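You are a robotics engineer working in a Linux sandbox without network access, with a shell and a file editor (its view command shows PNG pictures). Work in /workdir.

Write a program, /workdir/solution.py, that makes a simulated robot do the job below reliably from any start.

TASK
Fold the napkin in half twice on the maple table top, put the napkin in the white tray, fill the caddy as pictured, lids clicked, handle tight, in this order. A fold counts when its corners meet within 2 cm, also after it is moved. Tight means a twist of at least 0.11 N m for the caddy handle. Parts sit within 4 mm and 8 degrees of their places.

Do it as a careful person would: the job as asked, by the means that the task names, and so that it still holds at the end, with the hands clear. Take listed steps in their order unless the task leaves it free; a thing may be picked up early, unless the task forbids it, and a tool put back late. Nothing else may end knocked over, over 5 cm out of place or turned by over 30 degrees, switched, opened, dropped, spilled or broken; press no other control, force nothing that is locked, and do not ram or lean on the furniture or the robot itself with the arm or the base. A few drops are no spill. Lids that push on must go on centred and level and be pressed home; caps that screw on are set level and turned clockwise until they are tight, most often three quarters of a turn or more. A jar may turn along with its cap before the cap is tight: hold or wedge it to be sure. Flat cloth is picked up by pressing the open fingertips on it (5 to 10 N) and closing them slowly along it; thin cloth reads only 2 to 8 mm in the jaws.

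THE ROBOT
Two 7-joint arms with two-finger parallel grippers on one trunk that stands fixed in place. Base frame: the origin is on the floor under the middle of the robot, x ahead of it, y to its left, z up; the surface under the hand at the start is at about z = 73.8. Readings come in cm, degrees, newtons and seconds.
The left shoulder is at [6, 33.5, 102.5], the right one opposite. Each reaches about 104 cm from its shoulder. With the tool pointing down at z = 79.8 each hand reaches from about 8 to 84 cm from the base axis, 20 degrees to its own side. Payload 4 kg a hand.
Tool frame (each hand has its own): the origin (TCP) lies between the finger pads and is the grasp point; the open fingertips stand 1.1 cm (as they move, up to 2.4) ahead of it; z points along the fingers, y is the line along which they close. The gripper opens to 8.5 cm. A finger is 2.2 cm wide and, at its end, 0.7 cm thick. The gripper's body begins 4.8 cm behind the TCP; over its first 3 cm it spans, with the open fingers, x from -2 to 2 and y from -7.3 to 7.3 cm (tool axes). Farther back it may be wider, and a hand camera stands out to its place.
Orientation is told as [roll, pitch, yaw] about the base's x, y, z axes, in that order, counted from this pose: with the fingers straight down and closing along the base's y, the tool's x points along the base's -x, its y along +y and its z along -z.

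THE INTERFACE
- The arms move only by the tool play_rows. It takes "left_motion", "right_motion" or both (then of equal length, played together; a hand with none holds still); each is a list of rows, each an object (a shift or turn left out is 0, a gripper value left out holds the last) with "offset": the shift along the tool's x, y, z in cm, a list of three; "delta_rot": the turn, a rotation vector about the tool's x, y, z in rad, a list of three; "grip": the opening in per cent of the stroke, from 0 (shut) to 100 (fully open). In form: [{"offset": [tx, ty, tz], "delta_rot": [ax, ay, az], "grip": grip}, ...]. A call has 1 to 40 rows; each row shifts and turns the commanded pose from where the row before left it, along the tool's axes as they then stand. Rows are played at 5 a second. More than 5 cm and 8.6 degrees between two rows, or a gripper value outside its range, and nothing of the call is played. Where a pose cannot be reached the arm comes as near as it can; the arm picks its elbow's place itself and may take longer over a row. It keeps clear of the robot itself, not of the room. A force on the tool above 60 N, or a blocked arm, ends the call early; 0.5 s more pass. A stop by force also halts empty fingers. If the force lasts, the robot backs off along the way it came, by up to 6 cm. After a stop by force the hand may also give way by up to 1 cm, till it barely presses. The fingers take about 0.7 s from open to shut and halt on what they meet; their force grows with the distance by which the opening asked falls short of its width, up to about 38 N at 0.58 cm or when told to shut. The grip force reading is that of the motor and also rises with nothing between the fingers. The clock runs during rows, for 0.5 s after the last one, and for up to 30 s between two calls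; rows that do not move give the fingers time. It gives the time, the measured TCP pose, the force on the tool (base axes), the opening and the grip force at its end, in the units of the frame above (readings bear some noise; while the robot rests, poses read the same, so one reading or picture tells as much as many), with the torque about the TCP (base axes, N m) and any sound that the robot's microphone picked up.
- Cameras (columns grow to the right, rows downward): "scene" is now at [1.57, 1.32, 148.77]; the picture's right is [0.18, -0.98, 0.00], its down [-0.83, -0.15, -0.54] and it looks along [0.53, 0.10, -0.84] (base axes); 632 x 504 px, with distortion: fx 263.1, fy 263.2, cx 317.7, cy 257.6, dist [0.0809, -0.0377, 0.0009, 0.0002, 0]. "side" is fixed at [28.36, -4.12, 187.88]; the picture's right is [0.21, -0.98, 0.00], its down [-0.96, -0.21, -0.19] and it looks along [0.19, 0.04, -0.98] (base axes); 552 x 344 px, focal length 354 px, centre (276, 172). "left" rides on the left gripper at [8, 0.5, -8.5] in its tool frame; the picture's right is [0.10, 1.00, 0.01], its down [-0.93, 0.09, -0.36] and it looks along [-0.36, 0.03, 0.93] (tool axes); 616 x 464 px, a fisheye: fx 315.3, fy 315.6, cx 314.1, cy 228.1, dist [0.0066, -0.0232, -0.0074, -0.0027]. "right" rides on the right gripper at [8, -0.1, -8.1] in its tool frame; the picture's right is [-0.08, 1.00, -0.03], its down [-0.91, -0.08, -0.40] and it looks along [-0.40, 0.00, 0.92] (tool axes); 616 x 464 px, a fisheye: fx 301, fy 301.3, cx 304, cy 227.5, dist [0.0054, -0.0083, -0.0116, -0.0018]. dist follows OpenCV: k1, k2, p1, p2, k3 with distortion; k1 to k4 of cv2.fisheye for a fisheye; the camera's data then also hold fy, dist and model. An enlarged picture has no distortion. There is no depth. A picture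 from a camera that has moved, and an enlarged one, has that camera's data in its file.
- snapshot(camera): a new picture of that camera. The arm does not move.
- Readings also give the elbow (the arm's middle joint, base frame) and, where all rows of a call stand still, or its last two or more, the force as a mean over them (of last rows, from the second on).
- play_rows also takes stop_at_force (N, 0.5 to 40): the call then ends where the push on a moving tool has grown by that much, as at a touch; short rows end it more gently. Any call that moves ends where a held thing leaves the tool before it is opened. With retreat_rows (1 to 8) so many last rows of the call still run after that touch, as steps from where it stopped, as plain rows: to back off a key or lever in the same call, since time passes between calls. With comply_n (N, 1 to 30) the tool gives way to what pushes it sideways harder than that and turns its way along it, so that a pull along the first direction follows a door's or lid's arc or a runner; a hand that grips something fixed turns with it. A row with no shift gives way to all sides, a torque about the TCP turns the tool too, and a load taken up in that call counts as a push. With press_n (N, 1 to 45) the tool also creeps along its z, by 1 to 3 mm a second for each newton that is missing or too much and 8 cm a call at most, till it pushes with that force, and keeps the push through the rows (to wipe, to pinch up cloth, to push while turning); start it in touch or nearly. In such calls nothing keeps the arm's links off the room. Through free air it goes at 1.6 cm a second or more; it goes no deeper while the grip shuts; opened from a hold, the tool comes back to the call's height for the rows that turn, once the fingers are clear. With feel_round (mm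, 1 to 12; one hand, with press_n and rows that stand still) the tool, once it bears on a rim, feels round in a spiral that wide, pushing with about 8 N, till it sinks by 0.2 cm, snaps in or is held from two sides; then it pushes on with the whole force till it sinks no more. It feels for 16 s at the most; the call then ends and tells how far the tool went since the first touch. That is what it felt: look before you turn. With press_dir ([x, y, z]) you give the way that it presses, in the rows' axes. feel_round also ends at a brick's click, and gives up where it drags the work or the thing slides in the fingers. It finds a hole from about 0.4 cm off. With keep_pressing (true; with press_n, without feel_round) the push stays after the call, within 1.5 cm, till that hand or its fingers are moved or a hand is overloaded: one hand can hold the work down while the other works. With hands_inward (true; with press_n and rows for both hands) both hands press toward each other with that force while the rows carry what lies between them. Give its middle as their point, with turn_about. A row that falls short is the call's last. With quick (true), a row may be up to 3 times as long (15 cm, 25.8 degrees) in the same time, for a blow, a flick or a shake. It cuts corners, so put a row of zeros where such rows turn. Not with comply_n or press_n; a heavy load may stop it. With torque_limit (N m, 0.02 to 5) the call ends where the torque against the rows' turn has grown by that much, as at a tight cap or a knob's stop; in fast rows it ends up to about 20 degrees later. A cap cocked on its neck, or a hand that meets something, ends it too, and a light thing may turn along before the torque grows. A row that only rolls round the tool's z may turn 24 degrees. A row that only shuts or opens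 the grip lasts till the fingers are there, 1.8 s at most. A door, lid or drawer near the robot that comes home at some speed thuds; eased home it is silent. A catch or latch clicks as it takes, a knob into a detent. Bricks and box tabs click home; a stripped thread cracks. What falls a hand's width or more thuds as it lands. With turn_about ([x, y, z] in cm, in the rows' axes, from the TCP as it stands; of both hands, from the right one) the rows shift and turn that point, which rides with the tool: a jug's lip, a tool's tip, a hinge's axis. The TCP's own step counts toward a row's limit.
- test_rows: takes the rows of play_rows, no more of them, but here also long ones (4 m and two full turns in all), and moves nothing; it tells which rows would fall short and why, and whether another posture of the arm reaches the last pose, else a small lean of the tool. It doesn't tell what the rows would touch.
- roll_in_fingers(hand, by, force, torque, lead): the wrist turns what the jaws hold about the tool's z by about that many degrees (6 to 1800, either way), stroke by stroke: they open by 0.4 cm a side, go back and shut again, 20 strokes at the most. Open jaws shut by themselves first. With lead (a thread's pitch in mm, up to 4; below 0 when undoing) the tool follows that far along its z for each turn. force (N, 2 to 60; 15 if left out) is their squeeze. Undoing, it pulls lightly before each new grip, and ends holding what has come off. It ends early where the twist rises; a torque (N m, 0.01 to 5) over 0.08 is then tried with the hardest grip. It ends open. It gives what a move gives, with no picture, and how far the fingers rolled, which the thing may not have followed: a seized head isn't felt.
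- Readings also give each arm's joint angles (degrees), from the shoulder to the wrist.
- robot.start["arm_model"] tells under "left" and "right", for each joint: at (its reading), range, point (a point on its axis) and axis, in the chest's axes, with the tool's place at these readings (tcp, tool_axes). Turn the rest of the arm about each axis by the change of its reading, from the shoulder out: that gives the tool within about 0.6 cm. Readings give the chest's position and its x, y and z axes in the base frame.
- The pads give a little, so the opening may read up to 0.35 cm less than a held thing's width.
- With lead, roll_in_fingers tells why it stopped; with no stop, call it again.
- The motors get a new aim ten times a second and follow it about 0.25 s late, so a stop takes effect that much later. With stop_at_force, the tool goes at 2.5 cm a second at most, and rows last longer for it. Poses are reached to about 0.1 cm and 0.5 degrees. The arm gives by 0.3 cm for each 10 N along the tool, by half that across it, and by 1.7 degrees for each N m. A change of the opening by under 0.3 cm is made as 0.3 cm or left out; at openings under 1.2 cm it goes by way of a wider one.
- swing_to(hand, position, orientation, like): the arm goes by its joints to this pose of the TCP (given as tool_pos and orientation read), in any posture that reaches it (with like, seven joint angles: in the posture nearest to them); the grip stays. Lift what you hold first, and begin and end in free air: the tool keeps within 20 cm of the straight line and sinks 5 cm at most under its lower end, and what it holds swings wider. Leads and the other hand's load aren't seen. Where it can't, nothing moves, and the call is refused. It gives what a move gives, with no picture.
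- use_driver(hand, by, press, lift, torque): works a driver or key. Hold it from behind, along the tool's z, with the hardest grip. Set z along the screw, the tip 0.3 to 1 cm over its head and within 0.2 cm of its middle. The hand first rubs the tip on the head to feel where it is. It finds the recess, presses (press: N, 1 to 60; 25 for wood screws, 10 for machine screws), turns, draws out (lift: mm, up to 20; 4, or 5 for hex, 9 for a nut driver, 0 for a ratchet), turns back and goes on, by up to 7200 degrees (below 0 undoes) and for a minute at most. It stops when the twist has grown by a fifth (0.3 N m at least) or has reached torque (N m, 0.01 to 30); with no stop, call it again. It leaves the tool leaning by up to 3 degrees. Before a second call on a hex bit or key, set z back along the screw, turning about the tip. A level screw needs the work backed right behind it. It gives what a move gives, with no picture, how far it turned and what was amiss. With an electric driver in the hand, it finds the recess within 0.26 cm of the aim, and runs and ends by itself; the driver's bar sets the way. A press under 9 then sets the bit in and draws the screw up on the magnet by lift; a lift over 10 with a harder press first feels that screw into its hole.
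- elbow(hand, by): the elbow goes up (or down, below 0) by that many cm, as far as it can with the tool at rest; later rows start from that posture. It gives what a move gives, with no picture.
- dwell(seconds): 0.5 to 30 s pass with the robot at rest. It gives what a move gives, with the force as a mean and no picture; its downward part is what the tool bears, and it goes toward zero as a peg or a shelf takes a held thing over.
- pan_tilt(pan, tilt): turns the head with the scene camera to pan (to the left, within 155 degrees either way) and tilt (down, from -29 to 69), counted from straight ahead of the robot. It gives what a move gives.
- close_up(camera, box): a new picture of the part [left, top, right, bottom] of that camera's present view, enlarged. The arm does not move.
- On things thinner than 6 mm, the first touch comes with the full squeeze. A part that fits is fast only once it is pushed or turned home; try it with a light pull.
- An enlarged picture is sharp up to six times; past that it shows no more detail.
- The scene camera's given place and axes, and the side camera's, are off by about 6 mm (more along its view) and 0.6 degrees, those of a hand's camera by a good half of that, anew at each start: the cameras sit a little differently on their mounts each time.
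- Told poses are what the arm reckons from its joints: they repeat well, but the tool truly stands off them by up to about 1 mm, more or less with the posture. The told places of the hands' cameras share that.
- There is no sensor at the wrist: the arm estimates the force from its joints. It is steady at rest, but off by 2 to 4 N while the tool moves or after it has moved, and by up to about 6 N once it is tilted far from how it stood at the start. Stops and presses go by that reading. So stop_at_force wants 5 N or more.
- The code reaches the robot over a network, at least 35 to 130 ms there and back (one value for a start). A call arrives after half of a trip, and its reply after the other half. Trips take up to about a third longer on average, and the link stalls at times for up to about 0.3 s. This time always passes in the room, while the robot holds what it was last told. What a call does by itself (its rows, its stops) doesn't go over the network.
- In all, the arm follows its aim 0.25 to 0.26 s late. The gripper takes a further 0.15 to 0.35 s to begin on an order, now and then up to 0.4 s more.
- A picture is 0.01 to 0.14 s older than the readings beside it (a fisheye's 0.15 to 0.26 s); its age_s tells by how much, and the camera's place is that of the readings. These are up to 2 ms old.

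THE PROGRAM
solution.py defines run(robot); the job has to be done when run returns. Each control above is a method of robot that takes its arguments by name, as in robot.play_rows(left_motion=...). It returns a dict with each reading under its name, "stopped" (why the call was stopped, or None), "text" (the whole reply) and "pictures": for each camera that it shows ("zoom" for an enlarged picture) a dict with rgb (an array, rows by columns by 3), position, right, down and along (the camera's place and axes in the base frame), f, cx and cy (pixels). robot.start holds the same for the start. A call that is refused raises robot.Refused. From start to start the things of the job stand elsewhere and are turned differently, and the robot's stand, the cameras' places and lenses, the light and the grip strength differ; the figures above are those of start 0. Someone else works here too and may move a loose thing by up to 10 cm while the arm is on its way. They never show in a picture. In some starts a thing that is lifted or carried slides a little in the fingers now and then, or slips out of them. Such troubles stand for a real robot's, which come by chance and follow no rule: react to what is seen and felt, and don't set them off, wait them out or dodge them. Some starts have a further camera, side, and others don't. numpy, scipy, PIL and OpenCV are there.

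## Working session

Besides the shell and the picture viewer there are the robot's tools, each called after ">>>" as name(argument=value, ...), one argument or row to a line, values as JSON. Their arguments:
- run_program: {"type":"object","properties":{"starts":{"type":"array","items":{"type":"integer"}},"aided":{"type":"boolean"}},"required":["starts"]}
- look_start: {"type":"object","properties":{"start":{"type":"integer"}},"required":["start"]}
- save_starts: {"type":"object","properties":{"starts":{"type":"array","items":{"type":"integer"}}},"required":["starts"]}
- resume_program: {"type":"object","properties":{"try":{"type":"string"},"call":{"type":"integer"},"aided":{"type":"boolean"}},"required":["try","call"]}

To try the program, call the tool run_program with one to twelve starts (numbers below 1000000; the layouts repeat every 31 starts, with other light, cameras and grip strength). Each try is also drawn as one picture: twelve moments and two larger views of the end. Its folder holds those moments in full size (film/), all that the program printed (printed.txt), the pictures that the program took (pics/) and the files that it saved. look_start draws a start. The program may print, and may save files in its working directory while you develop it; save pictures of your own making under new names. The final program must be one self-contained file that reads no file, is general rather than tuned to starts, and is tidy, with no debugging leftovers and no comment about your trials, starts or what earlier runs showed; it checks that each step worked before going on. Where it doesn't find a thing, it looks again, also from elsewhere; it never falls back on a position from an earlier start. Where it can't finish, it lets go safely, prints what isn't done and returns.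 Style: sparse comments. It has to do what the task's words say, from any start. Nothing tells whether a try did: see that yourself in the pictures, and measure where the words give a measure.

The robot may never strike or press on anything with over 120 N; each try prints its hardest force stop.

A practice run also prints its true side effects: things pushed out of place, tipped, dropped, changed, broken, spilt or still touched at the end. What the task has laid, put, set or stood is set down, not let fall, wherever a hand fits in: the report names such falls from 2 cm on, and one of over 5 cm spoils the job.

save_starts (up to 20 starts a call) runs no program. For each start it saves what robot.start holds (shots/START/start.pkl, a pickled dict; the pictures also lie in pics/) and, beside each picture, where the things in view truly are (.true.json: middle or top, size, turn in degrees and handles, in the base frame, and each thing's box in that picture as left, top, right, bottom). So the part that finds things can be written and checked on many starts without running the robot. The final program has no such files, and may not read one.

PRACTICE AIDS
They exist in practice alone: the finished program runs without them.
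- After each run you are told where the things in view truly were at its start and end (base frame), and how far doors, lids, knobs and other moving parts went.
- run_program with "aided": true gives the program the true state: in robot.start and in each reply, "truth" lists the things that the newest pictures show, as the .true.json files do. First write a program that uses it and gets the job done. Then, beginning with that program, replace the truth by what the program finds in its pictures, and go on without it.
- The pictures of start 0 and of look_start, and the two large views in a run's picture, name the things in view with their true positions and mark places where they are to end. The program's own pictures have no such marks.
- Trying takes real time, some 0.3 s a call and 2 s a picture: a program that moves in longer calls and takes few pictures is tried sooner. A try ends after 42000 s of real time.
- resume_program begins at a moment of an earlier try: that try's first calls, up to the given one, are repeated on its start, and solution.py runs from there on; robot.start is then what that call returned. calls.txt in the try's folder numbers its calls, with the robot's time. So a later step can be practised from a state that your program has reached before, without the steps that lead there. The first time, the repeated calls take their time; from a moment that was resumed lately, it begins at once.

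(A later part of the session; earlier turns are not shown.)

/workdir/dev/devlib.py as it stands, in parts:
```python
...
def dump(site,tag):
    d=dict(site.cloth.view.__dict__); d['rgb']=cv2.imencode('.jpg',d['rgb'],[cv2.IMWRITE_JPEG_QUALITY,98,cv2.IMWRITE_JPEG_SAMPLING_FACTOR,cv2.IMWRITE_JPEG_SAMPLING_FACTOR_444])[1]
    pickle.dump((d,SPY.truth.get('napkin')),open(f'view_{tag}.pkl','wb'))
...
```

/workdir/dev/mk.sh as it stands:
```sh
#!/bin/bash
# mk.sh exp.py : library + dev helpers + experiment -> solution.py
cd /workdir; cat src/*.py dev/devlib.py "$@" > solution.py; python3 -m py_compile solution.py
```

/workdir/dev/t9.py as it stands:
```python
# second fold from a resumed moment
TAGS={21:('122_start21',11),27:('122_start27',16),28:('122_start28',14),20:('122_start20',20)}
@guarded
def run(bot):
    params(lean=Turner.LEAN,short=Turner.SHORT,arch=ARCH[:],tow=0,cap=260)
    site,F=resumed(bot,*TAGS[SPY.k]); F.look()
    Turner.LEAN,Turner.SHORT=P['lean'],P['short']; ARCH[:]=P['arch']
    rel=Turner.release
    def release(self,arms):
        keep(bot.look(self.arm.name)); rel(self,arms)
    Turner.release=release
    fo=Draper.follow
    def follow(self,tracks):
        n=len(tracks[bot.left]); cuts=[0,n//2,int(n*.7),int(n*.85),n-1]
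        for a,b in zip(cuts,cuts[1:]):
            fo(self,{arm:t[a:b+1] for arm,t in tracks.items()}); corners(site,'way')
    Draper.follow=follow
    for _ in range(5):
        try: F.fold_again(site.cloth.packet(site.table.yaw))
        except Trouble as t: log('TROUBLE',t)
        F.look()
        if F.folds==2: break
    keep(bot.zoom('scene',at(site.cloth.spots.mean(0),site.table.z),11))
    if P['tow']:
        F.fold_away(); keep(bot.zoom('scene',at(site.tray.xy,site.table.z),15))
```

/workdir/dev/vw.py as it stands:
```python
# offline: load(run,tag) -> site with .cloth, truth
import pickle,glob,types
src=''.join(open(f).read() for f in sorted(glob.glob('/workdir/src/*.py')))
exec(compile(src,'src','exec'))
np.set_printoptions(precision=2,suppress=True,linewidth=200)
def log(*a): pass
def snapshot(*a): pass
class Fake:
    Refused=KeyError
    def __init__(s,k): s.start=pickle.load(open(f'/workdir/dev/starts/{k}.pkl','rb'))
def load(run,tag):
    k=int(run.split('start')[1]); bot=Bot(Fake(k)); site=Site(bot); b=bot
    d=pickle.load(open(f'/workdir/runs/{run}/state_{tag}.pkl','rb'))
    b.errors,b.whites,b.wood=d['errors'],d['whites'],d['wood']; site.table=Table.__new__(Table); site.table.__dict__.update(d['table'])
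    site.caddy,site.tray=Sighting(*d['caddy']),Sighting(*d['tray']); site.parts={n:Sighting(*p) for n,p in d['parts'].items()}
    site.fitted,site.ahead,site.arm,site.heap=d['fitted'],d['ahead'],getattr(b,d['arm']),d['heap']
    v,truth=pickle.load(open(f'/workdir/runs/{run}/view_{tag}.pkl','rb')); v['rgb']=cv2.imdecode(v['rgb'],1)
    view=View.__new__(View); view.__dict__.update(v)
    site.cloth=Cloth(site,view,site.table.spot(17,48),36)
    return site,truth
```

```bash
cd /workdir && sed -n 440,960p src/i_napkin.py
```

```text
    It follows like a trailer whose axle lies a little behind its middle.
    """

    LENGTH, THICKNESS, SKEW, OVERHANG, BITE = NAPKIN / 2, 0.255, 25., 3.7, 2.8
    MIDDLE, AXLE = 11.3, 16.

    def bends(self, first, last, way_in):
        """The corners' places and headings along two arcs of these radii and the line that joins them, or None."""
        facing = self.yaw - 135
        hubs = self.corner - spun((self.AXLE, first), facing), self.site.tray.xy - spun((self.AXLE - self.MIDDLE, last), way_in)
        slant = (last - first) / norm(hubs[1] - hubs[0])
        if abs(slant) > 1:
            return None
        straight = facing - (facing - heading(hubs[1] - hubs[0]) - np.degrees(np.arcsin(slant))) % 360
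        yaws = np.linspace(facing, straight, 9), np.linspace(straight, straight - (straight - way_in) % np.copysign(360, last), 9)
        arcs = [hub + spun((self.AXLE, radius), arc).T for hub, radius, arc in zip(hubs, (first, last), yaws)]
        spots = np.vstack(arcs)
        walked = np.r_[0, np.cumsum(np.linalg.norm(np.diff(spots, axis=0), axis=1))]
        steps = np.linspace(0, walked[-1], int(walked[-1] / 2))
        return np.array([np.interp(steps, walked, values) for values in (*spots.T, np.hstack(yaws))]).T

    def outlines(self, poses):
        """Points round the napkin at each pose; the first four lie on its leading edges."""
        offsets = self.MIDDLE * np.array([(-1, 1), (-1, -1), (-0.6, 0.6), (-0.6, -0.6), (-1.5, 0.5), (-1.5, -0.5), (-2, 0), (0, 0)])
        return np.stack([poses[:, :2] + spun(offset, poses[:, 2]).T for offset in offsets], 1)

    def snags(self, poses):
        """A cost for edges that would tuck under: they may meet nothing but the tray, and that only after the corners."""
        site, outlines = self.site, self.outlines(poses)
        outside = np.cumsum(site.in_tray(poses[:, :2], -0.5)) == 0
        room = min(site.room_at(outlines, ['napkin', 'tray']).min(), site.room_at(outlines[outside, :4], ['napkin']).min(initial=9))
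        overhang = -site.table.local(outlines)[..., 0].min()
        return 40 * max(0, 1.5 - room) + 4 * max(0, 4 - room) + 8 * max(0, overhang - 4)

    def landing(self, grip, pose):
        """The cost of holding the corners at a pose, and how far the hand then best lags behind their turn."""
        (yaw, lean), options = yaw_and_lean(grip), []
        tip = at(pose[:2] - 3 * way(pose[2]), self.site.level(1.8))
        for lag in range(0, 91, 30):
            spin = pose[2] - self.yaw + 135 + lag
            leans = np.outer(np.arange(-35, 46, 10), way(heading(lean) + spin))
            stance = self.site.stance(self.arm, tip, tip_reach(0), np.full(len(leans), yaw + spin), leans, 3., ['napkin'], leans[-1])
            options.append((stance.cost + 0.5 * lag, lag))
        return min(options)

    def track(self):
        tracks, grip = [], self.stance().axes
        for way_in in self.site.tray.yaw + np.arange(45, 360, 90):
            strain, lag = self.landing(grip, at(self.site.tray.xy + self.MIDDLE * way(way_in), way_in))
            for first, last in itertools.product((1, 4, 8), (-22, -14, 14, 22)):
                poses = self.bends(first, last, way_in)
                if poses is not None:
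                    effort = 1.5 * len(poses) + 0.2 * np.abs(np.diff(poses[:, 2])).sum() + 10 / first + 200 / abs(last)
                    tracks.append(Track(strain + effort + self.snags(poses), poses, lag))
        return min(tracks, key=lambda track: track.cost)

    def cost(self):
        return super().cost() + self.track.cost

    def claims(self):
        return np.vstack([super().claims()] + [(*xy, self.site.table.z, 2.) for xy in np.vstack(self.outlines(self.track.poses))])

    def tow(self):
        arm, draper, (_, poses, lag) = self.arm, self.draper, self.track
        self.take()
        yaw, lean = yaw_and_lean(arm.axes)
        draper.take_station([arm], heading(-lean))
        draper.station = draper.station._replace(pitch=-norm(lean))
        draper.held, draper.steady = {arm: tool(yaw - draper.station.yaw)}, []
        spins = poses[:, 2] - poses[0, 2]
        spots = poses[:, :2] + spun(arm.tip[:2] - self.corner, spins).T
        raised = np.minimum(1, np.cumsum(self.site.in_tray(spots, 7.)) / 2)
        yaws = draper.station.yaw + spins + lag * np.cumsum(raised) / raised.sum()
        log('track', round(_), lag, self.site.table.local(spots[[0, len(spots) // 2, -1]]).round().tolist(), spins[[len(spots) // 2, -1]].round())  # DEV
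        try:
            self.pursue(spots, yaws, 15 * raised - 60, np.r_[raised[:-2], 0.6, 0.2])
        finally:
            self.release([arm])

    def pursue(self, spots, yaws, pitches, raised):
        """Pass along the track and watch the tray. If it moves, follow it, and higher, in case the cloth has caught its rim."""
        site, tray, done, rise = self.site, self.site.tray, 0, 2.7
        for _ in range(16):
            stations = [dict(xy=xy, yaw=yaw, pitch=pitch, height=1.3 + rise * up)
                        for xy, yaw, pitch, up in zip(spots, yaws, pitches, raised)]
            self.draper.carry(*stations[done:done + 3], speed=1.2)
            done += 3
            site.look_at_tray()
            in_hand(site, self.arm)  # DEV
            if norm(site.tray.xy - tray.xy) > 1.5:
                log('tray moved', site.tray.xy - tray.xy, done, len(spots))  # DEV
                spots, tray, rise = spots + site.tray.xy - tray.xy, site.tray, min(rise + 2, 7)
                done = min(np.linalg.norm(spots - self.arm.tip[:2], axis=1).argmin() + 2, len(spots) - 1)
            if done >= len(spots):
                break


class Folder:
    """Spreads the napkin, folds it twice and lays it in the tray."""

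    def __init__(self, picker):
        self.picker, self.site, self.draper = picker, picker.site, Draper(picker.site)
        self.hidden = self.site.cloth.spots[::40]
        self.misses, self.merits, self.hems_taken = [], dict.fromkeys(self.site.bot.arms, 0), 0
        self.folds, self.place, self.corners_toward = 0, None, 0.
        self.claims = self.claim_room()

    def lane(self):
        """How far from the table's end the spread napkin best fits between the caddy and the tray."""
        site, table = self.site, self.site.table
        posts = site.posts(['napkin', *site.parts])
        depth, side = table.local(posts).T
        middles = np.arange(table.local(site.caddy.xy)[1], table.local(site.tray.xy)[1], 0.5)
        overlap = np.maximum(0, NAPKIN / 2 + 2.5 + posts[:, 2] - np.abs(side - middles[:, None]))
        weights = np.interp(depth, [14, 19, 32, 38], [7, 1, 0.6, 0])
        return middles[np.argmin((overlap * weights).max(1) - 0.001 * middles)]

    def intrusion(self, name, spots, claims):
        """How far a part at each of these spots reaches into the lane or into claimed room."""
        kind, (depth, side) = KINDS[name[0]], self.site.table.local(spots).T
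        aside = np.linalg.norm(np.array(spots)[:, None, :2] - claims[:, :2], axis=2) - kind.radius
        apart = np.hypot(np.maximum(0, aside), np.maximum(0, claims[:, 2] - self.site.level(kind.height)))
        return np.maximum((claims[:, 3] - apart).max(1), np.minimum(side - self.lane() + NAPKIN / 2 + 4, 40 - depth))

    def strays(self, claims):
        """The parts that lie in the way."""
        return [name for name, part in self.site.parts.items() if self.intrusion(name, part_posts(name, part), claims).max() > 0]

    def claim_room(self):
        """The room for taking up overhanging corners, where that is easy and few parts have to make way."""
        cleared = copy.copy(self.site)
        cleared.parts = {}
        return np.vstack([self.place_for(kind, Draper(cleared), lambda place: 12 * len(self.strays(place.claims()))).claims()
                          for kind in (Turner, Tower)])

    def put_aside(self, name):
        def wanted(spots):
            margin = 2.5 if name[0] == 'shaker' else 1
            return -20 * np.maximum(0, self.intrusion(name, spots, self.claims) + margin) - 0.05 * self.site.table.local(spots)[:, 1]

        self.picker.move(name, *self.picker.free_spot(name, wanted))

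    def effort(self, name):
        """How hard a part is to grip; a low one with cloth close round it may be half covered."""
        part, cloth = self.site.parts[name], self.site.cloth
        around = np.sum(np.linalg.norm(cloth.spots - part.xy, axis=1) < 3.5) * cloth.cell ** 2
        return min(grip.cost for grip in self.picker.grips(name, part)) + 15 * around * (name[0] != 'shaker')

    def clear_lane(self):
        """Move the parts aside that can be gripped; true when none is left in the way or hidden."""
        if self.picker.name:
            self.picker.recover()
        for _ in range(12):
            costs = {name: self.effort(name) for name in self.strays(self.claims)}
            log('strays', {title(n): round(c) for n, c in costs.items()}) if costs else 0  # DEV
            if not costs or min(costs.values()) > 70:
                break
            try:
                self.picker.persist(self.put_aside, min(costs, key=costs.get), tries=2)
            except Trouble:
                self.picker.recover()
                return False
        log('parts', len(self.site.parts), len(self.hidden)) if len(self.site.parts) < 9 else 0  # DEV
        return not self.strays(self.claims) and (len(self.site.parts) == 2 * len(WELLS) + 1 or len(self.hidden) < 8)

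    def is_free(self, spots):
        site = self.site
        by_rim = site.in_tray(spots, 0.) & ~site.in_tray(spots, -5.)
        return (site.room_at(spots, ['napkin']) > 0.8) & ~by_rim & (site.table.local(spots)[:, 0] > 2.4)

    def tips(self):
        """Pinches across the cloth's outermost points, the thinnest being worth the most."""
        cloth, tips = self.site.cloth, []
        spots = cloth.footprint()[::5]
        free = spots[self.is_free(spots)]
        for end in free[np.unique(np.argmax(free @ way(np.arange(0, 360, 15)), axis=0))] if len(free) else []:
            xy = free[np.linalg.norm(free - end, axis=1) < 5.5].mean(0)
            area = 5 * cloth.cell ** 2 * np.sum(np.linalg.norm(spots - end, axis=1) < 6)
            if all(norm(xy - other.pinch.xy) > 1 for other in tips):
                tips.append(Hold(35 - area, Pinch(xy, heading(end - xy) + 90, 5.4, 14, False), heading(xy - end)))
        return tips

    def hem_holds(self):
        border = self.site.cloth.border
        plainness = ndimage.minimum_filter1d(border.plainness, 3, mode='wrap')
        return [Hold(30 * plain - 5, Pinch(xy + 0.85 * way(yaw + 90), yaw, 5.6, 14, False), yaw + 90)
                for xy, yaw, plain in zip(border.xy, border.yaw, plainness) if plain > 0.55]

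    def corner_hold(self, corner, edge, slant=0):
        """A pinch on one of a corner's hems, far enough from the corner to leave that uncreased."""
        border, toward, side = self.site.cloth.border, corner.yaw + 90 * edge, 2 * edge - 1
        xy = corner.xy + spun((5.95, -0.85 * side), toward) - 2.35 * way(toward + side * slant)
        plainness = border.plainness[np.linalg.norm(border.xy - xy - 0.5 * way(toward), axis=1).argmin()]
        return Hold(20 + 60 * plainness - slant, Pinch(xy, toward + side * slant, 4.7, 14, True), corner.yaw + 45, side)

    def ply_holds(self):
        """Light pinches well inside the cloth, which take its upper ply alone and so undo a fold."""
        spots = self.site.cloth.inner_spots()
        return [Hold(150 if self.folds else -100, Pinch(spots[np.argmax(spots @ way(yaw))], yaw + 45, 4.5, 7, False), yaw + 180)
                for yaw in self.site.table.yaw + np.array([135, -135])]

    def holds(self, arm):
        """Where a hand pinches next: best at a corner next to the one that is held, else at the cloth's trailing end.

        The cloth only hangs flat if each hand has the hem that is to be its side hem.
        """
        site, holds = self.site, self.tips() + self.hem_holds() + self.ply_holds()
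        holder = arm.other if arm.other in self.draper.held else None
        for corner, edge in itertools.product(site.cloth.corners, (0, 1)):
            hold = self.corner_hold(corner, edge)
            gain = 20 if hold.side == arm.side else -40
            if holder and hold.side == arm.side:
                gain += np.interp(norm(holder.tip - at(corner.xy, site.table.z)), [16, 24, 30], [0, 40, 70])
            holds.append(hold._replace(worth=hold.worth + gain))
        spots = np.array([hold.pinch.xy for hold in holds])
        flaws = sum(60 * (np.linalg.norm(spots - miss, axis=1) < 2.5) for miss in self.misses) + 400 * ~self.is_free(spots)
        if holder:
            apart = np.linalg.norm(spots - holder.tip[:2], axis=1)
            too_near = (apart < 15) | ((holder.tip[:2] - spots) @ site.table.inward < 0)
            flaws = flaws + 2.5 * site.table.local(spots)[:, 0] + np.abs(apart - 27) + 500 * too_near
        return sorted((hold._replace(worth=hold.worth - flaw) for hold, flaw in zip(holds, flaws)), key=lambda hold: -hold.worth)

    def plan(self, left, right):
        return self.draper.plan(dict(zip(self.site.bot.arms, (left, right))), self.site.table.spot(8, self.lane()))

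    def take_corner(self):
        """Pinch the napkin with a free hand; false if it offers no hold."""
        site, draper, goal = self.site, self.draper, self.site.table.spot(8, self.lane())
        holder, self.misses = next(iter(draper.held), None), []
        for harder in (0, 3, 3, 4):
            options = []
            for arm, hold in [(arm, hold) for arm in site.bot.arms if arm is not holder for hold in self.holds(arm)]:
                if all(-hold.worth < option[0] for option in options):
                    spin = wrap(site.table.yaw + 180 - hold.inward) + 90 * arm.side
                    plan = draper.plan({arm: hold.pinch._replace(force=hold.pinch.force + harder)}, goal, spin)
                    options.append((plan.cost - hold.worth, arm, plan, hold))
            cost, arm, plan, hold = min(options, key=lambda option: option[0], default=[np.inf] * 4)
            if cost > 250:
                break
            log('take', round(cost), plan.pinches[arm][2:], 'proper' * (hold.side == arm.side))  # DEV
            if holder and not self.misses:
                draper.carry(dict(xy=draper.station.xy + 2.5 * unit(plan.pinches[arm].xy - draper.station.xy)))
            try:
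                draper.pinch(plan, hold.inward + 90 * arm.side)
                self.merits[arm] = 50 * (hold.side == arm.side)
                return True
            except Missed:
                self.misses.append(plan.pinches[arm].xy)
                self.glance() if holder else self.look()
        return False

    def take_hem(self):
        """Pinch two neighbouring corners at once, where they lie free. A slanting pinch lets a hand lean out farther."""
        corners, options = self.site.cloth.near_corners(), []
        for slants in itertools.product((0, 15, 30), repeat=2) if corners else ():
            pinches = [self.corner_hold(*place).pinch._replace(force=15 + 2 * self.hems_taken)
                       for place in zip(corners, (1, 0), slants)]
            if self.is_free(np.array([pinch.xy for pinch in pinches])).all():
                options += [(plan.cost + 2 * sum(slants), plan) for plan in (self.plan(*pinches), self.plan(*pinches[::-1]))]
        _, plan = min(options, key=lambda option: option[0], default=(0, None))
        if plan and plan.cost < 140:
            with contextlib.suppress(Missed):
                self.draper.pinch(plan)
        return bool(self.draper.held)

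    def draw_in(self, side, depth, height):
        """Pull the napkin along the lane until all of it, or a corner for the free hand, is on the table."""
        table, held = self.site.table, self.draper.held
        for _ in range(7):
            self.glance()
            tail = table.local(self.site.cloth.spots)[:, 0].min()
            if tail > 0.8 or len(held) == 1 and self.holds(next(iter(held)).other)[0].worth > 80:
                break
            depth += (2 if len(held) == 2 else 3.5) - tail
            depth, height = min(depth, 31), height + max(0, depth - 31) / 0.7
            self.draper.carry(dict(xy=table.spot(depth, side), height=height), speed=1.5)

    def trail(self, first, last):
        """Let the napkin hang from one hand and draw it over the table's edge along the lane."""
        table, lane = self.site.table, self.lane()
        channel = table.spot(0, lane + first)[0] - STAND_FRONT
        self.draper.hang(lane + first, 44, -np.clip(channel - 2, 4, 8))
        self.draper.carry(dict(height=34), dict(xy=table.spot(4, lane + first), height=24),
                          dict(xy=table.spot(14, lane + (first + last) / 2), height=14),
                          dict(xy=table.spot(30, lane + last), height=9, pitch=-10))
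        self.draw_in(lane + last, 30, 9)

    def drape(self, widest, depth):
        """Let the napkin hang taut between both hands and lay it out along the lane, unless it is bunched up."""
        draper, lane = self.draper, self.lane()
        draper.hang(lane - 14 + np.clip(draper.station.span, 20, 28) / 2, 33, 8)
        draper.stretch(widest)
        if draper.station.span < 21:
            draper.let_go([min(draper.held, key=self.merits.get)])
            return
        if draper.station.span < WHOLE_HEM:
            draper.carry(dict(xy=self.site.table.spot(3, lane), height=41, span=draper.station.span - 0.3))
            draper.shake()
        excess = max(0, draper.station.span - NAPKIN)
        depth, height = depth - 0.3 * excess, 4.5 + 0.8 * excess
        draper.carry(dict(xy=self.site.table.spot(-5, lane)))
        draper.drag_in(lane, depth, height)
        self.draw_in(lane, depth, height)

    def shift_aside(self):
        """Lay the napkin out lengthwise, off the parts that it hides or crowds."""
        site, table, lane = self.site, self.site.table, self.lane()
        avoid = np.vstack([self.hidden] + [site.parts[name].xy for name in self.strays(self.claims)] * 100)

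        def covers(sides):
            start, end = table.spot(4, lane + sides[0]), table.spot(33, lane + sides[1])
            return np.sum(np.abs((avoid - start) @ perp(unit(end - start))) < 9)

        if self.take_corner():
            self.trail(*min(itertools.product((0, -9, 9), (11, 0, -10)), key=covers))
            self.draper.lay_down()

    def open_hem(self):
        """The near corners of the draped napkin; none if an edge is turned over, which shortens the hem."""
        cloth = self.site.cloth
        pair = cloth.near_corners() if len(self.draper.held) == 2 and cloth.area > 0.6 * NAPKIN ** 2 else ()
        return pair if pair and norm(pair[0].xy - pair[1].xy) > WHOLE_HEM else ()

    def free_one_hand(self):
        """Keep the better hold, or the one that leaves the other hand a good one."""
        draper = self.draper
        weaker = min(draper.held, key=lambda arm: self.holds(arm.other)[0].worth + self.merits[arm])
        if draper.station.span > NAPKIN:
            draper.carry(dict(span=NAPKIN + 2, height=draper.station.height - 0.4 * (draper.station.span - NAPKIN)))
        draper.let_go([weaker])

    def hand_over(self):
        """Pass the napkin from hand to hand while it lies doubled; once it lies singly, that would only twist it."""
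        draper = self.draper
        for _ in range(6):
            if len(draper.held) == 2:
                self.free_one_hand()
            if not self.take_corner():
                break
            self.folds = 0
            if len(draper.held) == 2:
                with contextlib.suppress(Slipped):
                    self.drape(41, 25)
            if len(draper.held) == 1:
                self.trail(*next(iter(draper.held)).side * np.array([-4, 7]))
            if not draper.held or self.site.cloth.area > 0.56 * NAPKIN ** 2 and 0 < draper.station.span < 34:
                break
            self.merits = {arm: merit - 8 for arm, merit in self.merits.items()}

    def free_length(self):
        """How much cloth lies between the hands and the near hem; None unless both hold it squarely by their corners."""
        table, station = self.site.table, self.draper.station
        lengths = np.array([(station.xy - corner.xy) @ table.inward for corner in self.open_hem()])
        log('lengths', lengths, 'span %.1f' % station.span, 'side', np.array([(c.xy - station.xy) @ table.leftward for c in self.open_hem()]))  # DEV
        return lengths.mean() if station.span > WHOLE_HEM and np.abs(lengths - FREE_LENGTH).max() < 0.9 else None

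    def place_for(self, kind, draper, surcharge=lambda place: 0):
        """Where along the table's edge a hand best takes overhanging corners; only the left one can tow to the tray."""
        table, lane, bot = self.site.table, self.lane(), self.site.bot
        choices = itertools.product(bot.arms, range(6, 29, 2)) if kind is Turner else itertools.product([bot.left], range(-16, 29, 2))
        places = [kind(draper, arm, table.spot(-kind.OVERHANG, lane + arm.side * side), table.yaw + arm.side * kind.SKEW)
                  for arm, side in choices]
        costs = [place.cost() + surcharge(place) + 0.3 * abs(table.local(place.corner)[1] - lane) for place in places]
        log('place', kind.__name__, places[np.argmin(costs)].arm.name, round(table.local(places[np.argmin(costs)].corner)[1]), round(min(costs)))  # DEV
        return places[np.argmin(costs)]

    def packet(self):
        """The folded napkin, if its corners meet. Plies that do not meet make it too large or break its checks."""
        packet = self.site.cloth.packet(self.site.table.yaw)
        excess = np.array([packet.length - NAPKIN / max(1, self.folds), packet.depth - NAPKIN / 2])
        if self.folds == 2 and self.site.in_tray(self.site.cloth.spots.mean(0), -4.):
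            is_neat = np.abs(excess).max() < 3 and packet.area > 0.2 * NAPKIN ** 2
        else:
            droop = 1.5 * (self.site.table.local(packet.hem)[:, 0].max() < -1)
            is_neat = (np.all(excess > (-1.2, -1.2 - droop)) and excess.max() < 1.7 and excess.sum() < 2
                       and packet.flatness > 0.4 and packet.area > 0.92 * packet.length * packet.depth)
        return packet if self.folds and is_neat else None

    def fold_once(self, length):
        """Draw half of the napkin in and carry its hem back, so that both hems hang over the table's edge alike."""
        draper, table = self.draper, self.site.table
        self.place = self.place_for(Turner, draper)
        side = table.local(self.place.corner + NAPKIN / 2 * self.place.frame[0])[1]
        draper.hang(side, 33)
        draper.drag_in(side, length - 4.6)
        self.glance()
        corners(self.site, 'half')  # DEV
        depths, sides = table.local(self.site.cloth.spots).T
        sides = np.clip(sides[np.abs(depths - 3) < 2] - side, -17, 17)
        side += np.clip((sides.min(initial=0) + sides.max(initial=0)) / 2, -1, 1)
        draper.carry(*(dict(xy=table.spot(inward, side), height=height, pitch=-10) for inward, height in BACK_ARCH), speed=1.5)
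        corners(self.site, 'down')  # DEV
        draper.drop_hem()
        self.folds = 1
        corners(self.site, 'opened')  # DEV
        self.slide_strip(np.array([table.spot(-5.2, side + end * NAPKIN / 2) for end in (1, -1)]))

    def slide_strip(self, hem):
        """Bring the once folded napkin to where one end overhangs, pressing nearer to the end that has farther to go."""
        table, side = self.site.table, self.place.arm.side
        corner, far = hem[::side]
        yaw = heading(hem[0] - hem[1]) - 90
        spin = wrap(table.yaw + side * Turner.SKEW - yaw)
        amiss = np.array([0, NAPKIN * way(Turner.SKEW)[1]]) - Turner.OVERHANG - table.local(hem[::side])[:, 0]
        offset = (far - corner) * (1 + abs(amiss[1]) / np.abs(amiss).sum()) / 3 + 9 * way(yaw)
        along = (self.place.corner - corner) @ table.leftward
        goal = corner + spun((amiss[0] + 0.15 * np.sign(amiss[0]), along * (abs(along) > 1.5)), table.yaw) + spun(offset, spin)
        self.draper.slide(corner + offset, yaw + 90, [(goal, spin)])

    def fold_again(self, strip):
        """A deep strip has one short ply, which must overhang too; a shallow one has a hem that hangs out of sight."""
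        self.place = self.place or self.place_for(Turner, self.draper)
        table, arm = self.site.table, self.place.arm
        hem = strip.hem + np.interp(strip.depth - NAPKIN / 2, [-3, 0, 0.5, 1.1], [-3, 0, 0, 0.5]) * way(strip.yaw)
        askew = wrap(strip.yaw - table.yaw) - arm.side * Turner.SKEW
        inward, along = table.local(hem[::arm.side][0]) - table.local(self.place.corner)
        if -0.45 < inward < 0.35 and abs(along) < 2.5 and abs(askew) < 3:
            self.place, (corner, target) = None, strip.hem[::arm.side]
            Turner(self.draper, arm, corner, strip.yaw).turn_over(target)
            self.folds, self.corners_toward = 2, strip.yaw - 135 * arm.side
        else:
            self.slide_strip(hem)

    def into_tray(self, square):
        """Slide the napkin's corners over the table's edge, turned so that they lie on the left, and tow it from there."""
        site, table = self.site, self.site.table
        middle = square.hem.mean(0) + 8.2 * way(square.yaw)
        toward = self.corners_toward + wrap(square.yaw + 45 - self.corners_toward, 90)
        spin = wrap(table.yaw + Tower.SKEW + 135 - toward)
        place = self.place_for(Tower, self.draper)
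        here = Tower(self.draper, place.arm, square.hem[0], square.yaw)
        if site.in_tray(middle, -4.):
            self.draper.slide(middle, square.yaw, [(site.tray.xy, wrap(site.tray.yaw - square.yaw, 90))])
        elif site.in_tray(middle, 4.):
            self.folds = 0
        elif abs(spin) < 10 and abs((here.corner - place.corner) @ table.inward) < 0.5 and here.cost() < place.cost() + 25:
            here.tow()
        else:
            halfway = [(table.spot(10, self.lane()), spin / 2)] * int(abs(spin) > 45)
            goal = place.corner + (square.length / 2, 8.2) @ place.frame
            self.draper.slide(middle, square.yaw, [*halfway, (goal, spin)])
            self.corners_toward = toward + spin

    def look(self):
        site = self.site
        if self.folds:
            site.park()
            site.look_at_tray()
            site.look_at_cloth(site.table.spot(12, self.lane()), 32)
            site.look_at_cloth(site.cloth.spots.mean(0), 17)
        else:
            site.survey()
        self.hidden = self.hidden[site.cloth.read(site.cloth.mask, self.hidden) > 0.5]
        snapshot(self.site); p = self.site.cloth.packet(self.site.table.yaw)  # DEV
        log('packet', self.site.table.local(p.hem).round(1).tolist(), np.round(p[2:], 2)) if self.folds else 0  # DEV
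        corner_zoom(site) if self.folds == 2 else 0  # DEV

    def glance(self):
        self.site.look_at_cloth(self.site.table.spot(17, self.lane()))
        snapshot(self.site)  # DEV

    def start_over(self):
        if not self.clear_lane():
            self.shift_aside()
        elif not self.folds and self.hems_taken < 3 and self.take_hem():
            self.hems_taken += 1
            self.drape(NAPKIN, 29.8)
            if not self.open_hem():
                self.hems_taken += 1
            elif length := self.free_length():
                self.fold_once(length)
        else:
            self.hems_taken = 0
            self.hand_over()
        self.put_down()

    def is_hanging(self):
        station = self.draper.station
        return bool(self.draper.held) and (station.height > 20 or self.site.table.local(station.xy)[0] < 15)

    def put_down(self):
        """Lay down what is still held; where it hangs, draw it onto the table first."""
        draper = self.draper
        with contextlib.suppress(Trouble):
            if self.is_hanging() and len(draper.held) == 2:
                draper.let_go([min(draper.held, key=lambda arm: arm.tip[2])])
            if self.is_hanging():
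                self.trail(0, 0)
        with contextlib.suppress(Trouble):
            if self.is_hanging():
                draper.carry(dict(xy=self.site.table.spot(25, self.lane()), height=8))
        if draper.held:
            draper.lay_down()

    def is_done(self):
        return bool(self.folds == 2 and self.packet()) and self.site.in_tray(self.site.cloth.spots, 0.).mean() > 0.97

    def fold_away(self):
        """Take the napkin on step by step, each time from how it is seen to lie."""
        stages = []
        for _ in range(60):
            stages.append(self.folds)
            packet = self.packet() if stages[-10:] != [self.folds] * 10 else None
            try:
                if packet:
                    (self.fold_again if self.folds == 1 else self.into_tray)(packet)
                else:
                    self.start_over()
            except Trouble as trouble:
                print(f'{trouble}; looking again')
                self.put_down()
            self.look()
            if self.is_done():
                return
            if SPY.over(): break  # DEV
        raise Trouble('the napkin does not lie folded in the tray')
```

```bash
cd /workdir && cat dev/devlib.py | head -150; cat dev/r9.sh; cat dev/f3.py
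```

```text
# ---- dev helpers ----
import time, pickle, os, re
_LOG = open('log.txt', 'w', buffering=1)
np.set_printoptions(precision=2, suppress=True, linewidth=200)
def log(*a): _LOG.write(' '.join(map(str,a))+'\n')
def print(*a): log('PRINT',SPY.n,*a)
class Spy:
    def __init__(s, robot):
        s._r = robot; s.Refused = robot.Refused; s.n = 0; s.t0 = time.time(); s.truth = {}
        s.resumed = None
        s.start = robot.start
        if 'arm_model' not in robot.start or robot.start.get('time_s', 1) > 0:
            k = int(re.search(r'start(\d+)', os.getcwd()).group(1))
            s.start = pickle.load(open(f'/workdir/dev/starts/{k}.pkl', 'rb')); s.resumed = robot.start
        else:
            k = int(re.search(r'start(\d+)', os.getcwd()).group(1))
            pickle.dump(dict(robot.start), open(f'/workdir/dev/starts/{k}.pkl', 'wb'))
        s.k = k; s.begin = s.now = robot.start.get('time_s', 0)
        for t in (s.start.get('truth') or []) + (robot.start.get('truth') or []): s.truth[t['name']] = t
    def over(s): return s.now > s.begin + P.get('cap', 600)
    def __getattr__(s, name):
        def f(**kw):
            t = time.time(); s.n += 1
            try: o = getattr(s._r, name)(**kw)
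            except s.Refused as e:
                log(f'  #{s.n} {name} REFUSED {e}'); raise
            if s.resumed is not None and not s.begin: s.begin = o.get('time_s', 0)
            s.now = o.get('time_s', s.now)
            for th in o.get('truth') or []: s.truth[th['name']] = th
            hs = [h for h in ('left', 'right') if h + '_motion' in kw or kw.get('hand') == h]
            ex = ' '.join(f"{h[0].upper()} {o[h+'_tool_pos']} {o[h+'_orientation']} F{o[h+'_force']} g{o[h+'_finger_gap']} j{[round(x) for x in o[h+'_joint angles']]}" for h in hs if h + '_tool_pos' in o)
            opt = {k: v for k, v in kw.items() if 'motion' not in k and k not in ('hand', 'position', 'orientation', 'like')}
            log(f"  #{s.n} {name} {opt or ''} r{time.time()-t:.1f} t{o.get('time_s','')} {ex} {(o.get('stopped') or '')[:150]}")
            return o
        return f
def dev_bot(robot):
    global SPY
    SPY = Spy(robot); bot = Bot(SPY)
    if SPY.resumed is not None:
        bot.state.update(SPY.resumed)
        if 'left_tool_pos' not in SPY.resumed: bot.wait(0.5)
        bot.look('scene')
    return bot
def nap(tag=''):
    n = SPY.truth.get('napkin')
    if n: log('NAP', tag, n['own_corners'], 'open', n['lies_open'], 'top', n['top_z'], {k: v for k, v in n.items() if k not in ('own_corners', 'lies_open', 'top_z', 'box', 'name', 'corners')})
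    return n and np.array(n['own_corners'])

FS=[]
_fi=Folder.__init__
def _finit(s,p): _fi(s,p); FS[:]=[s]
Folder.__init__=_finit
def checkpoint(site,tag):
    """state for resume_program"""
    b=site.bot; plain=lambda s:s and tuple(s)
    d=dict(errors=b.errors,whites=b.whites,wood=b.wood,table=dict(site.table.__dict__),caddy=plain(site.caddy),tray=plain(site.tray),parts={n:tuple(p) for n,p in site.parts.items()},
           fitted=site.fitted,ahead=site.ahead,arm=site.arm.name,heap=site.heap,n=SPY.n,F=[(f.folds,f.place and (f.place.arm.name,f.place.corner,f.place.yaw+90*f.place.arm.side),f.corners_toward) for f in FS])
    pickle.dump(d,open(f'state_{tag}.pkl','wb'))
def restore(site,path):
    d=pickle.load(open(path,'rb')); b=site.bot
    b.errors,b.whites,b.wood=d['errors'],d['whites'],d['wood']; site.table=Table.__new__(Table); site.table.__dict__.update(d['table'])
    site.caddy,site.tray=Sighting(*d['caddy']),Sighting(*d['tray']); site.parts={n:Sighting(*p) for n,p in d['parts'].items()}
    site.fitted,site.ahead,site.arm,site.heap=d['fitted'],d['ahead'],getattr(b,d['arm']),d['heap']; SPY.n+=d['n']
def check(site):
    T=SPY.truth
    nm=lambda n:'caddy handle' if n[1]=='wooden' else n[1]+(' sprinkle shaker' if n[0].endswith('shaker') else ' shaker lid')
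    if T: log('CHECK z %.2f'%(site.table.z-T['maple table top']['top'][2]),len(site.parts),np.array([norm(p.xy-T[nm(n)]['centre'][:2]) for n,p in site.parts.items() if nm(n) in T]))
def guarded(f):
    def run(robot):
        try: f(dev_bot(robot))
        except Exception:
            import traceback; log(traceback.format_exc())
    return run
SHOTS=[0]
def snapshot(site):
    """table-aligned top view with mask outline and corners"""
    tb,c=site.table,site.cloth; k=0.14
    S,Tt=np.meshgrid(np.arange(42,-4,-k),np.arange(80,20,-k),indexing='ij')
    xy=tb.corner+S[...,None]*tb.inward+Tt[...,None]*tb.leftward
    im=c.view.sample(np.dstack([xy,np.full(S.shape,tb.z+.2)])).copy()
    m=c.read(c.mask,xy)>0.5; im[m&~ndimage.binary_erosion(m)]=(0,255,0)
    px=lambda p:tuple(int(v) for v in ((np.array([42,80])-tb.local(p))/k)[::-1])
    for q in c.corners: cv2.circle(im,px(q.xy),7,(255,0,0),1)
    n=SPY.truth.get('napkin')
    if n:
        cs=np.array(n['own_corners'])
        for i,p in enumerate(cs): cv2.putText(im,str(i),px(p),0,0.45,(255,255,0),1)
        D=np.linalg.norm(cs[:,None]-cs,axis=2)
        log('NAP',SHOTS[0],'call',SPY.n,n['lies_open'],*((' '.join('%.1f,%.1f,%.1f'%(*tb.local(p),p[2]-tb.z) for p in cs),'near',np.sort(D,1)[:,1].round(1),'spread %.1f'%D.max()) if np.sort(D,1)[:,1].max()<6 else ()))
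    cv2.imwrite(f'pics/9{SHOTS[0]:02d}.png',im[:,:,::-1]); checkpoint(site,SHOTS[0]); dump(site,SHOTS[0]); SHOTS[0]+=1
def dump(site,tag):
    d=dict(site.cloth.view.__dict__); d['rgb']=cv2.imencode('.jpg',d['rgb'],[cv2.IMWRITE_JPEG_QUALITY,98,cv2.IMWRITE_JPEG_SAMPLING_FACTOR,cv2.IMWRITE_JPEG_SAMPLING_FACTOR_444])[1]
    pickle.dump((d,SPY.truth.get('napkin')),open(f'view_{tag}.pkl','wb'))
def resumed(bot,run,tag):
    site=Site(bot); restore(site,f'/workdir/runs/{run}/state_{tag}.pkl'); site.survey(); SHOTS[0]=10*(tag//10+1)
    F=Folder(Picker(site))
    for f in pickle.load(open(f'/workdir/runs/{run}/state_{tag}.pkl','rb')).get('F',[]):
        F.folds,F.corners_toward=f[0],f[2]; F.place=f[1] and Turner(F.draper,getattr(bot,f[1][0]),*f[1][1:])
    return site,F
def hanging(site,tag='HANG',arms=None):
    if not SPY.truth: return
    b=site.bot; tb=site.table; m=np.mean([a.tip for a in arms or b.arms],0); keep(b.zoom('scene',m-7*UP,16))
    log(tag,' '.join('%.1f,%.1f,%.1f'%(*(tb.local(p)-tb.local(m)),p[2]-m[2]) for p in np.array(SPY.truth['napkin']['own_corners'])))

import json
P={}
def params(**d):
    q=json.load(open('/workdir/dev/queue.json')); P.update(d)
    if q: P.update(q[0]); log('PARAMS',q[0]); json.dump(q[1:],open('/workdir/dev/queue.json','w'))
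KEPT=[0]
def keep(view,flip=False):
    cv2.imwrite(f'pics/k{KEPT[0]:02d}.png',view.rgb[::-1,::-1,::-1] if flip else view.rgb[:,:,::-1]); KEPT[0]+=1
def lag(site):
    if not P.get('lag'): return
    b=site.bot; b.wait(0.5); c=np.array(SPY.truth['napkin']['own_corners']); log(' lag',np.linalg.norm(c-b.right.tip,axis=1).round(1),b.left.gap,b.right.gap)
def lag2(site,tag=''):
    b=site.bot; b.wait(0.5); c=site.table.local(np.array(SPY.truth['napkin']['own_corners']))
    log(' ',tag,'len %.1f lag %.1f %.1f across %.1f %.1f s %.1f %.1f mid %.1f'%(c[0,1]-c[1,1],c[3,1]-c[0,1],c[1,1]-c[2,1],c[3,0]-c[0,0],c[2,0]-c[1,0],c[0,0],c[1,0],c[:,1].mean()-site.table.local(b.right.tip)[1]),b.left.gap,b.right.gap)
def ridge(site):
    if SPY.truth: keep(site.bot.zoom('scene',(site.bot.left.tip+site.bot.right.tip)/2,14))
def corners(site,tag=''):
    if not SPY.truth: return
    site.bot.look('scene'); tb=site.table
    log(' ',tag,' '.join('%.1f,%.1f,%.1f'%(*tb.local(p),p[2]-tb.z) for p in np.array(SPY.truth['napkin']['own_corners'])),'g',site.bot.left.gap,site.bot.right.gap,'call',SPY.n)
def verdict(site):
    if not SPY.truth: return
    site.park(); site.bot.look('scene'); T=SPY.truth; c=T['sprinkle caddy']; z=T['maple table top']['top'][2]; c0=[t for t in SPY.start['truth'] if t['name']=='sprinkle caddy'][0]
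    f=lambda n,xy:'%.2f/%.1f'%(norm(np.array(T[n]['centre'][:2])-xy),T[n]['centre'][2]-z) if n in T else '?'
    yaw=site.caddy.yaw+wrap(c['yaw']-site.caddy.yaw,90); w=lambda k:np.array(c['centre'][:2])+spun(WELLS[k],yaw)
    log('END caddy %.1f %d'%(norm(np.subtract(c['centre'],c0['centre'])),wrap(c['yaw']-c0['yaw'])),'H',f('caddy handle',c['centre'][:2]),'S',*[f(k+' sprinkle shaker',w(k)) for k in WELLS],'L',*[f(k+' shaker lid',w(k)) for k in WELLS])
def corner_zoom(site):
    return
    if not SPY.truth: return
    c=np.array(SPY.truth['napkin']['own_corners']); v=site.bot.zoom('scene',c.mean(0),5); keep(v)
    d=dict(v.__dict__); d['rgb']=cv2.imencode('.png',d['rgb'])[1]; pickle.dump((d,c),open(f'corner_{SHOTS[0]-1}.pkl','wb'))
def in_hand(site,arm):
    if not SPY.truth: return
    c=np.array(SPY.truth['napkin']['own_corners']); y,l=yaw_and_lean(arm.axes)
    if norm(c.mean(0)-arm.tip)<5: log('  inhand',' '.join('%.1f,%.1f,%.1f'%tuple(p) for p in (c-arm.tip)@arm.axes),'spread %.1f'%np.linalg.norm(c[:,None]-c,axis=2).max(),'yaw %d lean %d h %.1f g %.2f'%(y,norm(l),arm.tip[2]-site.table.z,arm.gap))
#!/bin/bash
# r9.sh from_run : fold-2 offsets and mosaics
cd /workdir; python3 dev/f2.py $1; for d in $(ls runs | awk -F_ -v n=$1 '$1+0>=n'); do grep -h "PARAMS\|^arc\|TROUBLE\|Error\|PRINT\|tray moved" runs/$d/log.txt | cut -c1-120 | tr '\n' '|'; echo; done
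python3 - $1 ${2:-4} <<'P'
import sys,glob,cv2,numpy as np
c=int(sys.argv[2]); w=1500//c
ims=[cv2.resize(cv2.imread(f),(w,int(w*.8)),interpolation=cv2.INTER_AREA) for f in sorted(glob.glob('runs/*/pics/k*.png')) if int(f[5:8])>=int(sys.argv[1])]
while len(ims)%c: ims.append(ims[0]*0)
cv2.imwrite('pics/m.png',np.vstack([np.hstack(ims[i:i+c]) for i in range(0,len(ims),c)]))
P
# error budget of fold 2
exec(open('dev/vw.py').read()); import re,os,sys
C=lambda l:np.array([[float(v) for v in m] for m in re.findall(r'(-?[\d.]+),(-?[\d.]+),(-?[\d.]+)',l)])
rows=[]
print('run     bite  acr | tip   acr  h lean | sum  drag over after gain | across pred after | in-out len')
for d in sorted(glob.glob('runs/*_start*')):
    if int(d[5:8])<int(sys.argv[1]) or not os.path.exists(d+'/log.txt'): continue
    L=open(d+'/log.txt').read().split('\n')
    for i,l in enumerate(L):
        if not l.startswith('  over') or not any(x.startswith('pull') for x in L[:i]): continue
        tk=next(x for x in L[i::-1] if x.startswith('  taken')); tip0,*c0=C(tk); c0=np.array(c0)
        nap=next(x for x in L[i::-1] if x.startswith('NAP ')); mid=C(nap); over=C(l); post=C(next(x for x in L[i:] if x.startswith('NAP ')))
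        pk=next(x for x in L[i:] if x.startswith('packet')).split(']]')[1]
        if len(post)<4: continue
        tb=Table.__new__(Table); tb.__dict__.update(pickle.load(open(f'{d}/state_{nap.split()[1]}.pkl','rb'))['table'])
        h='L' if float(tk.split(' g ')[1].split()[0])<1 else 'R'
        m=re.search(h+r' (\[.*?\]) (\[.*?\])',next(x for x in L[i::-1] if 'play_rows' in x)); R=Rotation.from_euler('xyz',eval(m[2]),degrees=True).as_matrix()@TOOL_DOWN
        tip=np.array(eval(m[1]))+2.35*R[:,2]; z=tip[2]-tb.z; tip=tb.local(tip)
        mv=np.linalg.norm(c0-tip0,axis=1)<8; u=(mid[~mv].mean(0)-mid[mv].mean(0))[:2]; u/=norm(u); v=np.array([u[1],-u[0]]); v*=np.sign(v[0])
        b=c0[mv].mean(0)-tip0; bite=np.hypot(b[:2]@u,b[2]); base=mid[~mv].mean(0)[:2]
        off=lambda c:(c[mv].mean(0)-c[~mv].mean(0))[:2]
        lean=yaw_and_lean(R)[1]@np.array([tb.inward,tb.leftward]).T
        drag=post[~mv].mean(0)[:2]-base; s=(tip-base)@u+bite
        print(d[5:].replace('_start','/').ljust(7),'%4.1f %4.1f |%4.1f %4.1f %3.1f %3d |%4.1f %4.1f %4.1f %4.1f %4.1f |%4.1f %4.1f |%4.1f'%(bite,-b[:2]@v,(tip-base)@u,(tip-base)@v,z,lean@u,s,drag@u,off(over)@u,off(post)@u,off(post)@u+drag@u-s,(tip-base+b[:2])@v,off(post)@v,np.ptp(post[mv,:2]@u)),pk[:16])
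```

```bash
cd /workdir && python3 dev/f3.py 127; grep -h PARAMS runs/13[0-5]*/log.txt; python3 - <<'P'
import json
A=[[.02,3.8],[.08,6.8],[.17,9.3],[.29,11.2],[.42,12.3],[.53,12.5],[.68,11.5],[.82,9.1],[.93,5.9],[.985,3.2],[1,1.8]]
json.dump([dict(arch=A,short=[4.0,3.3])]*3,open('dev/queue.json','w'))
P
dev/mk.sh dev/t9.py
```

```text
run     bite  acr | tip   acr  h lean | sum  drag over after gain | across pred after | in-out len
127/21   2.4 -0.1 |-2.3  0.1 1.4 -39 | 0.1  0.0 -0.6  1.2  1.1 | 0.2  0.9 | 0.1  [ 16.65  16.79 
128/28   2.2  0.3 |-2.1 -0.3 1.4 -18 | 0.1  0.8 -2.1  0.4  1.0 |-0.6 -0.9 | 0.5  [ 16.23  16.82 
129/28   2.2  0.3 |-2.1 -0.0 1.4 -19 | 0.1  0.9 -2.3  0.3  1.1 |-0.3 -0.9 | 0.7  [ 16.19  16.66 
131/21   2.2  0.3 |-2.0  0.2 1.2 -34 | 0.2  0.3 -1.1  1.4  1.6 |-0.1  1.2 | 0.4  [ 16.45  16.97 
132/28   2.2  0.3 |-1.8  0.2 1.5 -18 | 0.5  0.2 -1.5  1.1  0.8 |-0.1 -0.8 | 1.2  [ 17.12  16.77 
133/28   2.4  0.4 |-2.6  0.1 2.2 -18 |-0.2 -0.0 -2.0  1.8  2.1 |-0.3 -0.2 | 1.0  [ 17.33  16.7  
134/28   2.2  0.4 |-1.5  0.0 2.2 -14 | 0.7  0.0 -1.2  2.3  1.6 |-0.3 -0.2 | 0.9  [ 17.53  16.8  
135/27   2.3  0.5 |-2.3  0.3 2.2 -32 |-0.1  0.0 -1.3  2.0  2.2 |-0.2 -0.2 | 0.3  [ 17.21  16.53 
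PARAMS {'arch': [[0.02, 4], [0.08, 7.3], [0.17, 10], [0.29, 12], [0.42, 13.2], [0.53, 13.5], [0.68, 12.5], [0.82, 10.1], [0.93, 6.7], [0.985, 3.8], [1, 2.2]], 'short': [3.6, 3.0]}
PARAMS {'arch': [[0.02, 4], [0.08, 7.3], [0.17, 10], [0.29, 12], [0.42, 13.2], [0.53, 13.5], [0.68, 12.5], [0.82, 10.1], [0.93, 6.7], [0.985, 3.8], [1, 2.2]], 'short': [2.6, 2.0]}
PARAMS {'arch': [[0.02, 4], [0.08, 7.3], [0.17, 10], [0.29, 12], [0.42, 13.2], [0.53, 13.5], [0.68, 12.5], [0.82, 10.1], [0.93, 6.7], [0.985, 3.8], [1, 2.2]], 'short': [3.2, 2.6]}
```

>>> resume_program(
  try="122_start27",
  call=234,
  aided=true,
)

```text
start 27: the program ran to its end; ended at 610 s after 49 calls; force stops 0; side effects: none; picture: runs/136_start27/film.png
truly, at the start (base frame, cm): napkin middle [55.1, 15.4, 77.1], its own corners [[44.9, 22.5, 75.4], [51.0, 14.7, 74.9], [67.1, 13.2, 74.9], [52.3, 15.9, 79.0]], 18% lying open; maple table top top [65.4, 52.3, 74.8], turned -88.0 degrees; tray top [49.8, 44.9, 75.2], turned -105.0 degrees; sprinkle caddy middle [64.3, -8.5, 76.6], turned -106.0 degrees; pink sprinkle shaker middle [46.5, -4.4, 77.8], turned 76.0 degrees; blue sprinkle shaker middle [69.1, -21.7, 77.8], turned -36.0 degrees; yellow sprinkle shaker middle [48.7, -21.9, 77.8], turned 162.0 degrees; purple sprinkle shaker middle [36.8, -24.5, 77.8], turned -26.0 degrees; pink shaker lid middle [40.5, 9.6, 75.6], turned -110.0 degrees; blue shaker lid middle [50.9, -13.1, 75.6], turned -139.0 degrees; yellow shaker lid middle [39.0, -29.6, 75.6], turned 131.0 degrees; purple shaker lid middle [36.7, -8.8, 75.6], turned -151.0 degrees; caddy handle middle [61.3, -28.6, 76.2], turned -6.0 degrees; white tray middle [49.8, 44.9, 75.8], turned -105.0 degrees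; caddy leaflet middle [86.1, -6.4, 88.1], turned -84.0 degrees
truly, at the end (base frame, cm): napkin middle [41.6, 5.5, 75.3], its own corners [[34.9, -4.1, 75.0], [35.2, -1.9, 75.2], [35.3, -1.7, 75.0], [37.3, -3.0, 75.1]], 27% lying open; maple table top top [65.4, 52.3, 74.8], turned -88.0 degrees; tray top [49.8, 44.9, 75.2], turned -105.0 degrees; sprinkle caddy middle [64.3, -8.5, 76.6], turned -106.0 degrees; pink sprinkle shaker middle [60.9, -21.6, 77.8], turned 56.0 degrees; blue sprinkle shaker middle [69.1, -21.7, 77.8], turned -36.0 degrees; yellow sprinkle shaker middle [48.7, -21.9, 77.8], turned 162.0 degrees; purple sprinkle shaker middle [36.8, -24.5, 77.8], turned -26.0 degrees; pink shaker lid middle [41.8, -19.2, 75.6], turned -148.0 degrees; blue shaker lid middle [50.9, -13.1, 75.6], turned -139.0 degrees; yellow shaker lid middle [39.0, -29.6, 75.6], turned 131.0 degrees; purple shaker lid middle [36.7, -8.8, 75.6], turned -151.0 degrees; caddy handle middle [61.3, -28.6, 76.2], turned -6.0 degrees; white pack middle [36.4, 63.0, 75.9], turned -82.0 degrees; pink pack middle [43.0, 72.6, 75.9], turned -86.0 degrees; pink pretzel box left front ear middle [40.1, 86.5, 74.9], turned to -0.0 degrees (shut 90.0, open 0.0)
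truly, parts that move: pink pretzel box left front ear turns from 90 (shut) to 0 (open) degrees: -0 at the start, -0 to -0 on the way, -0 at the end
```

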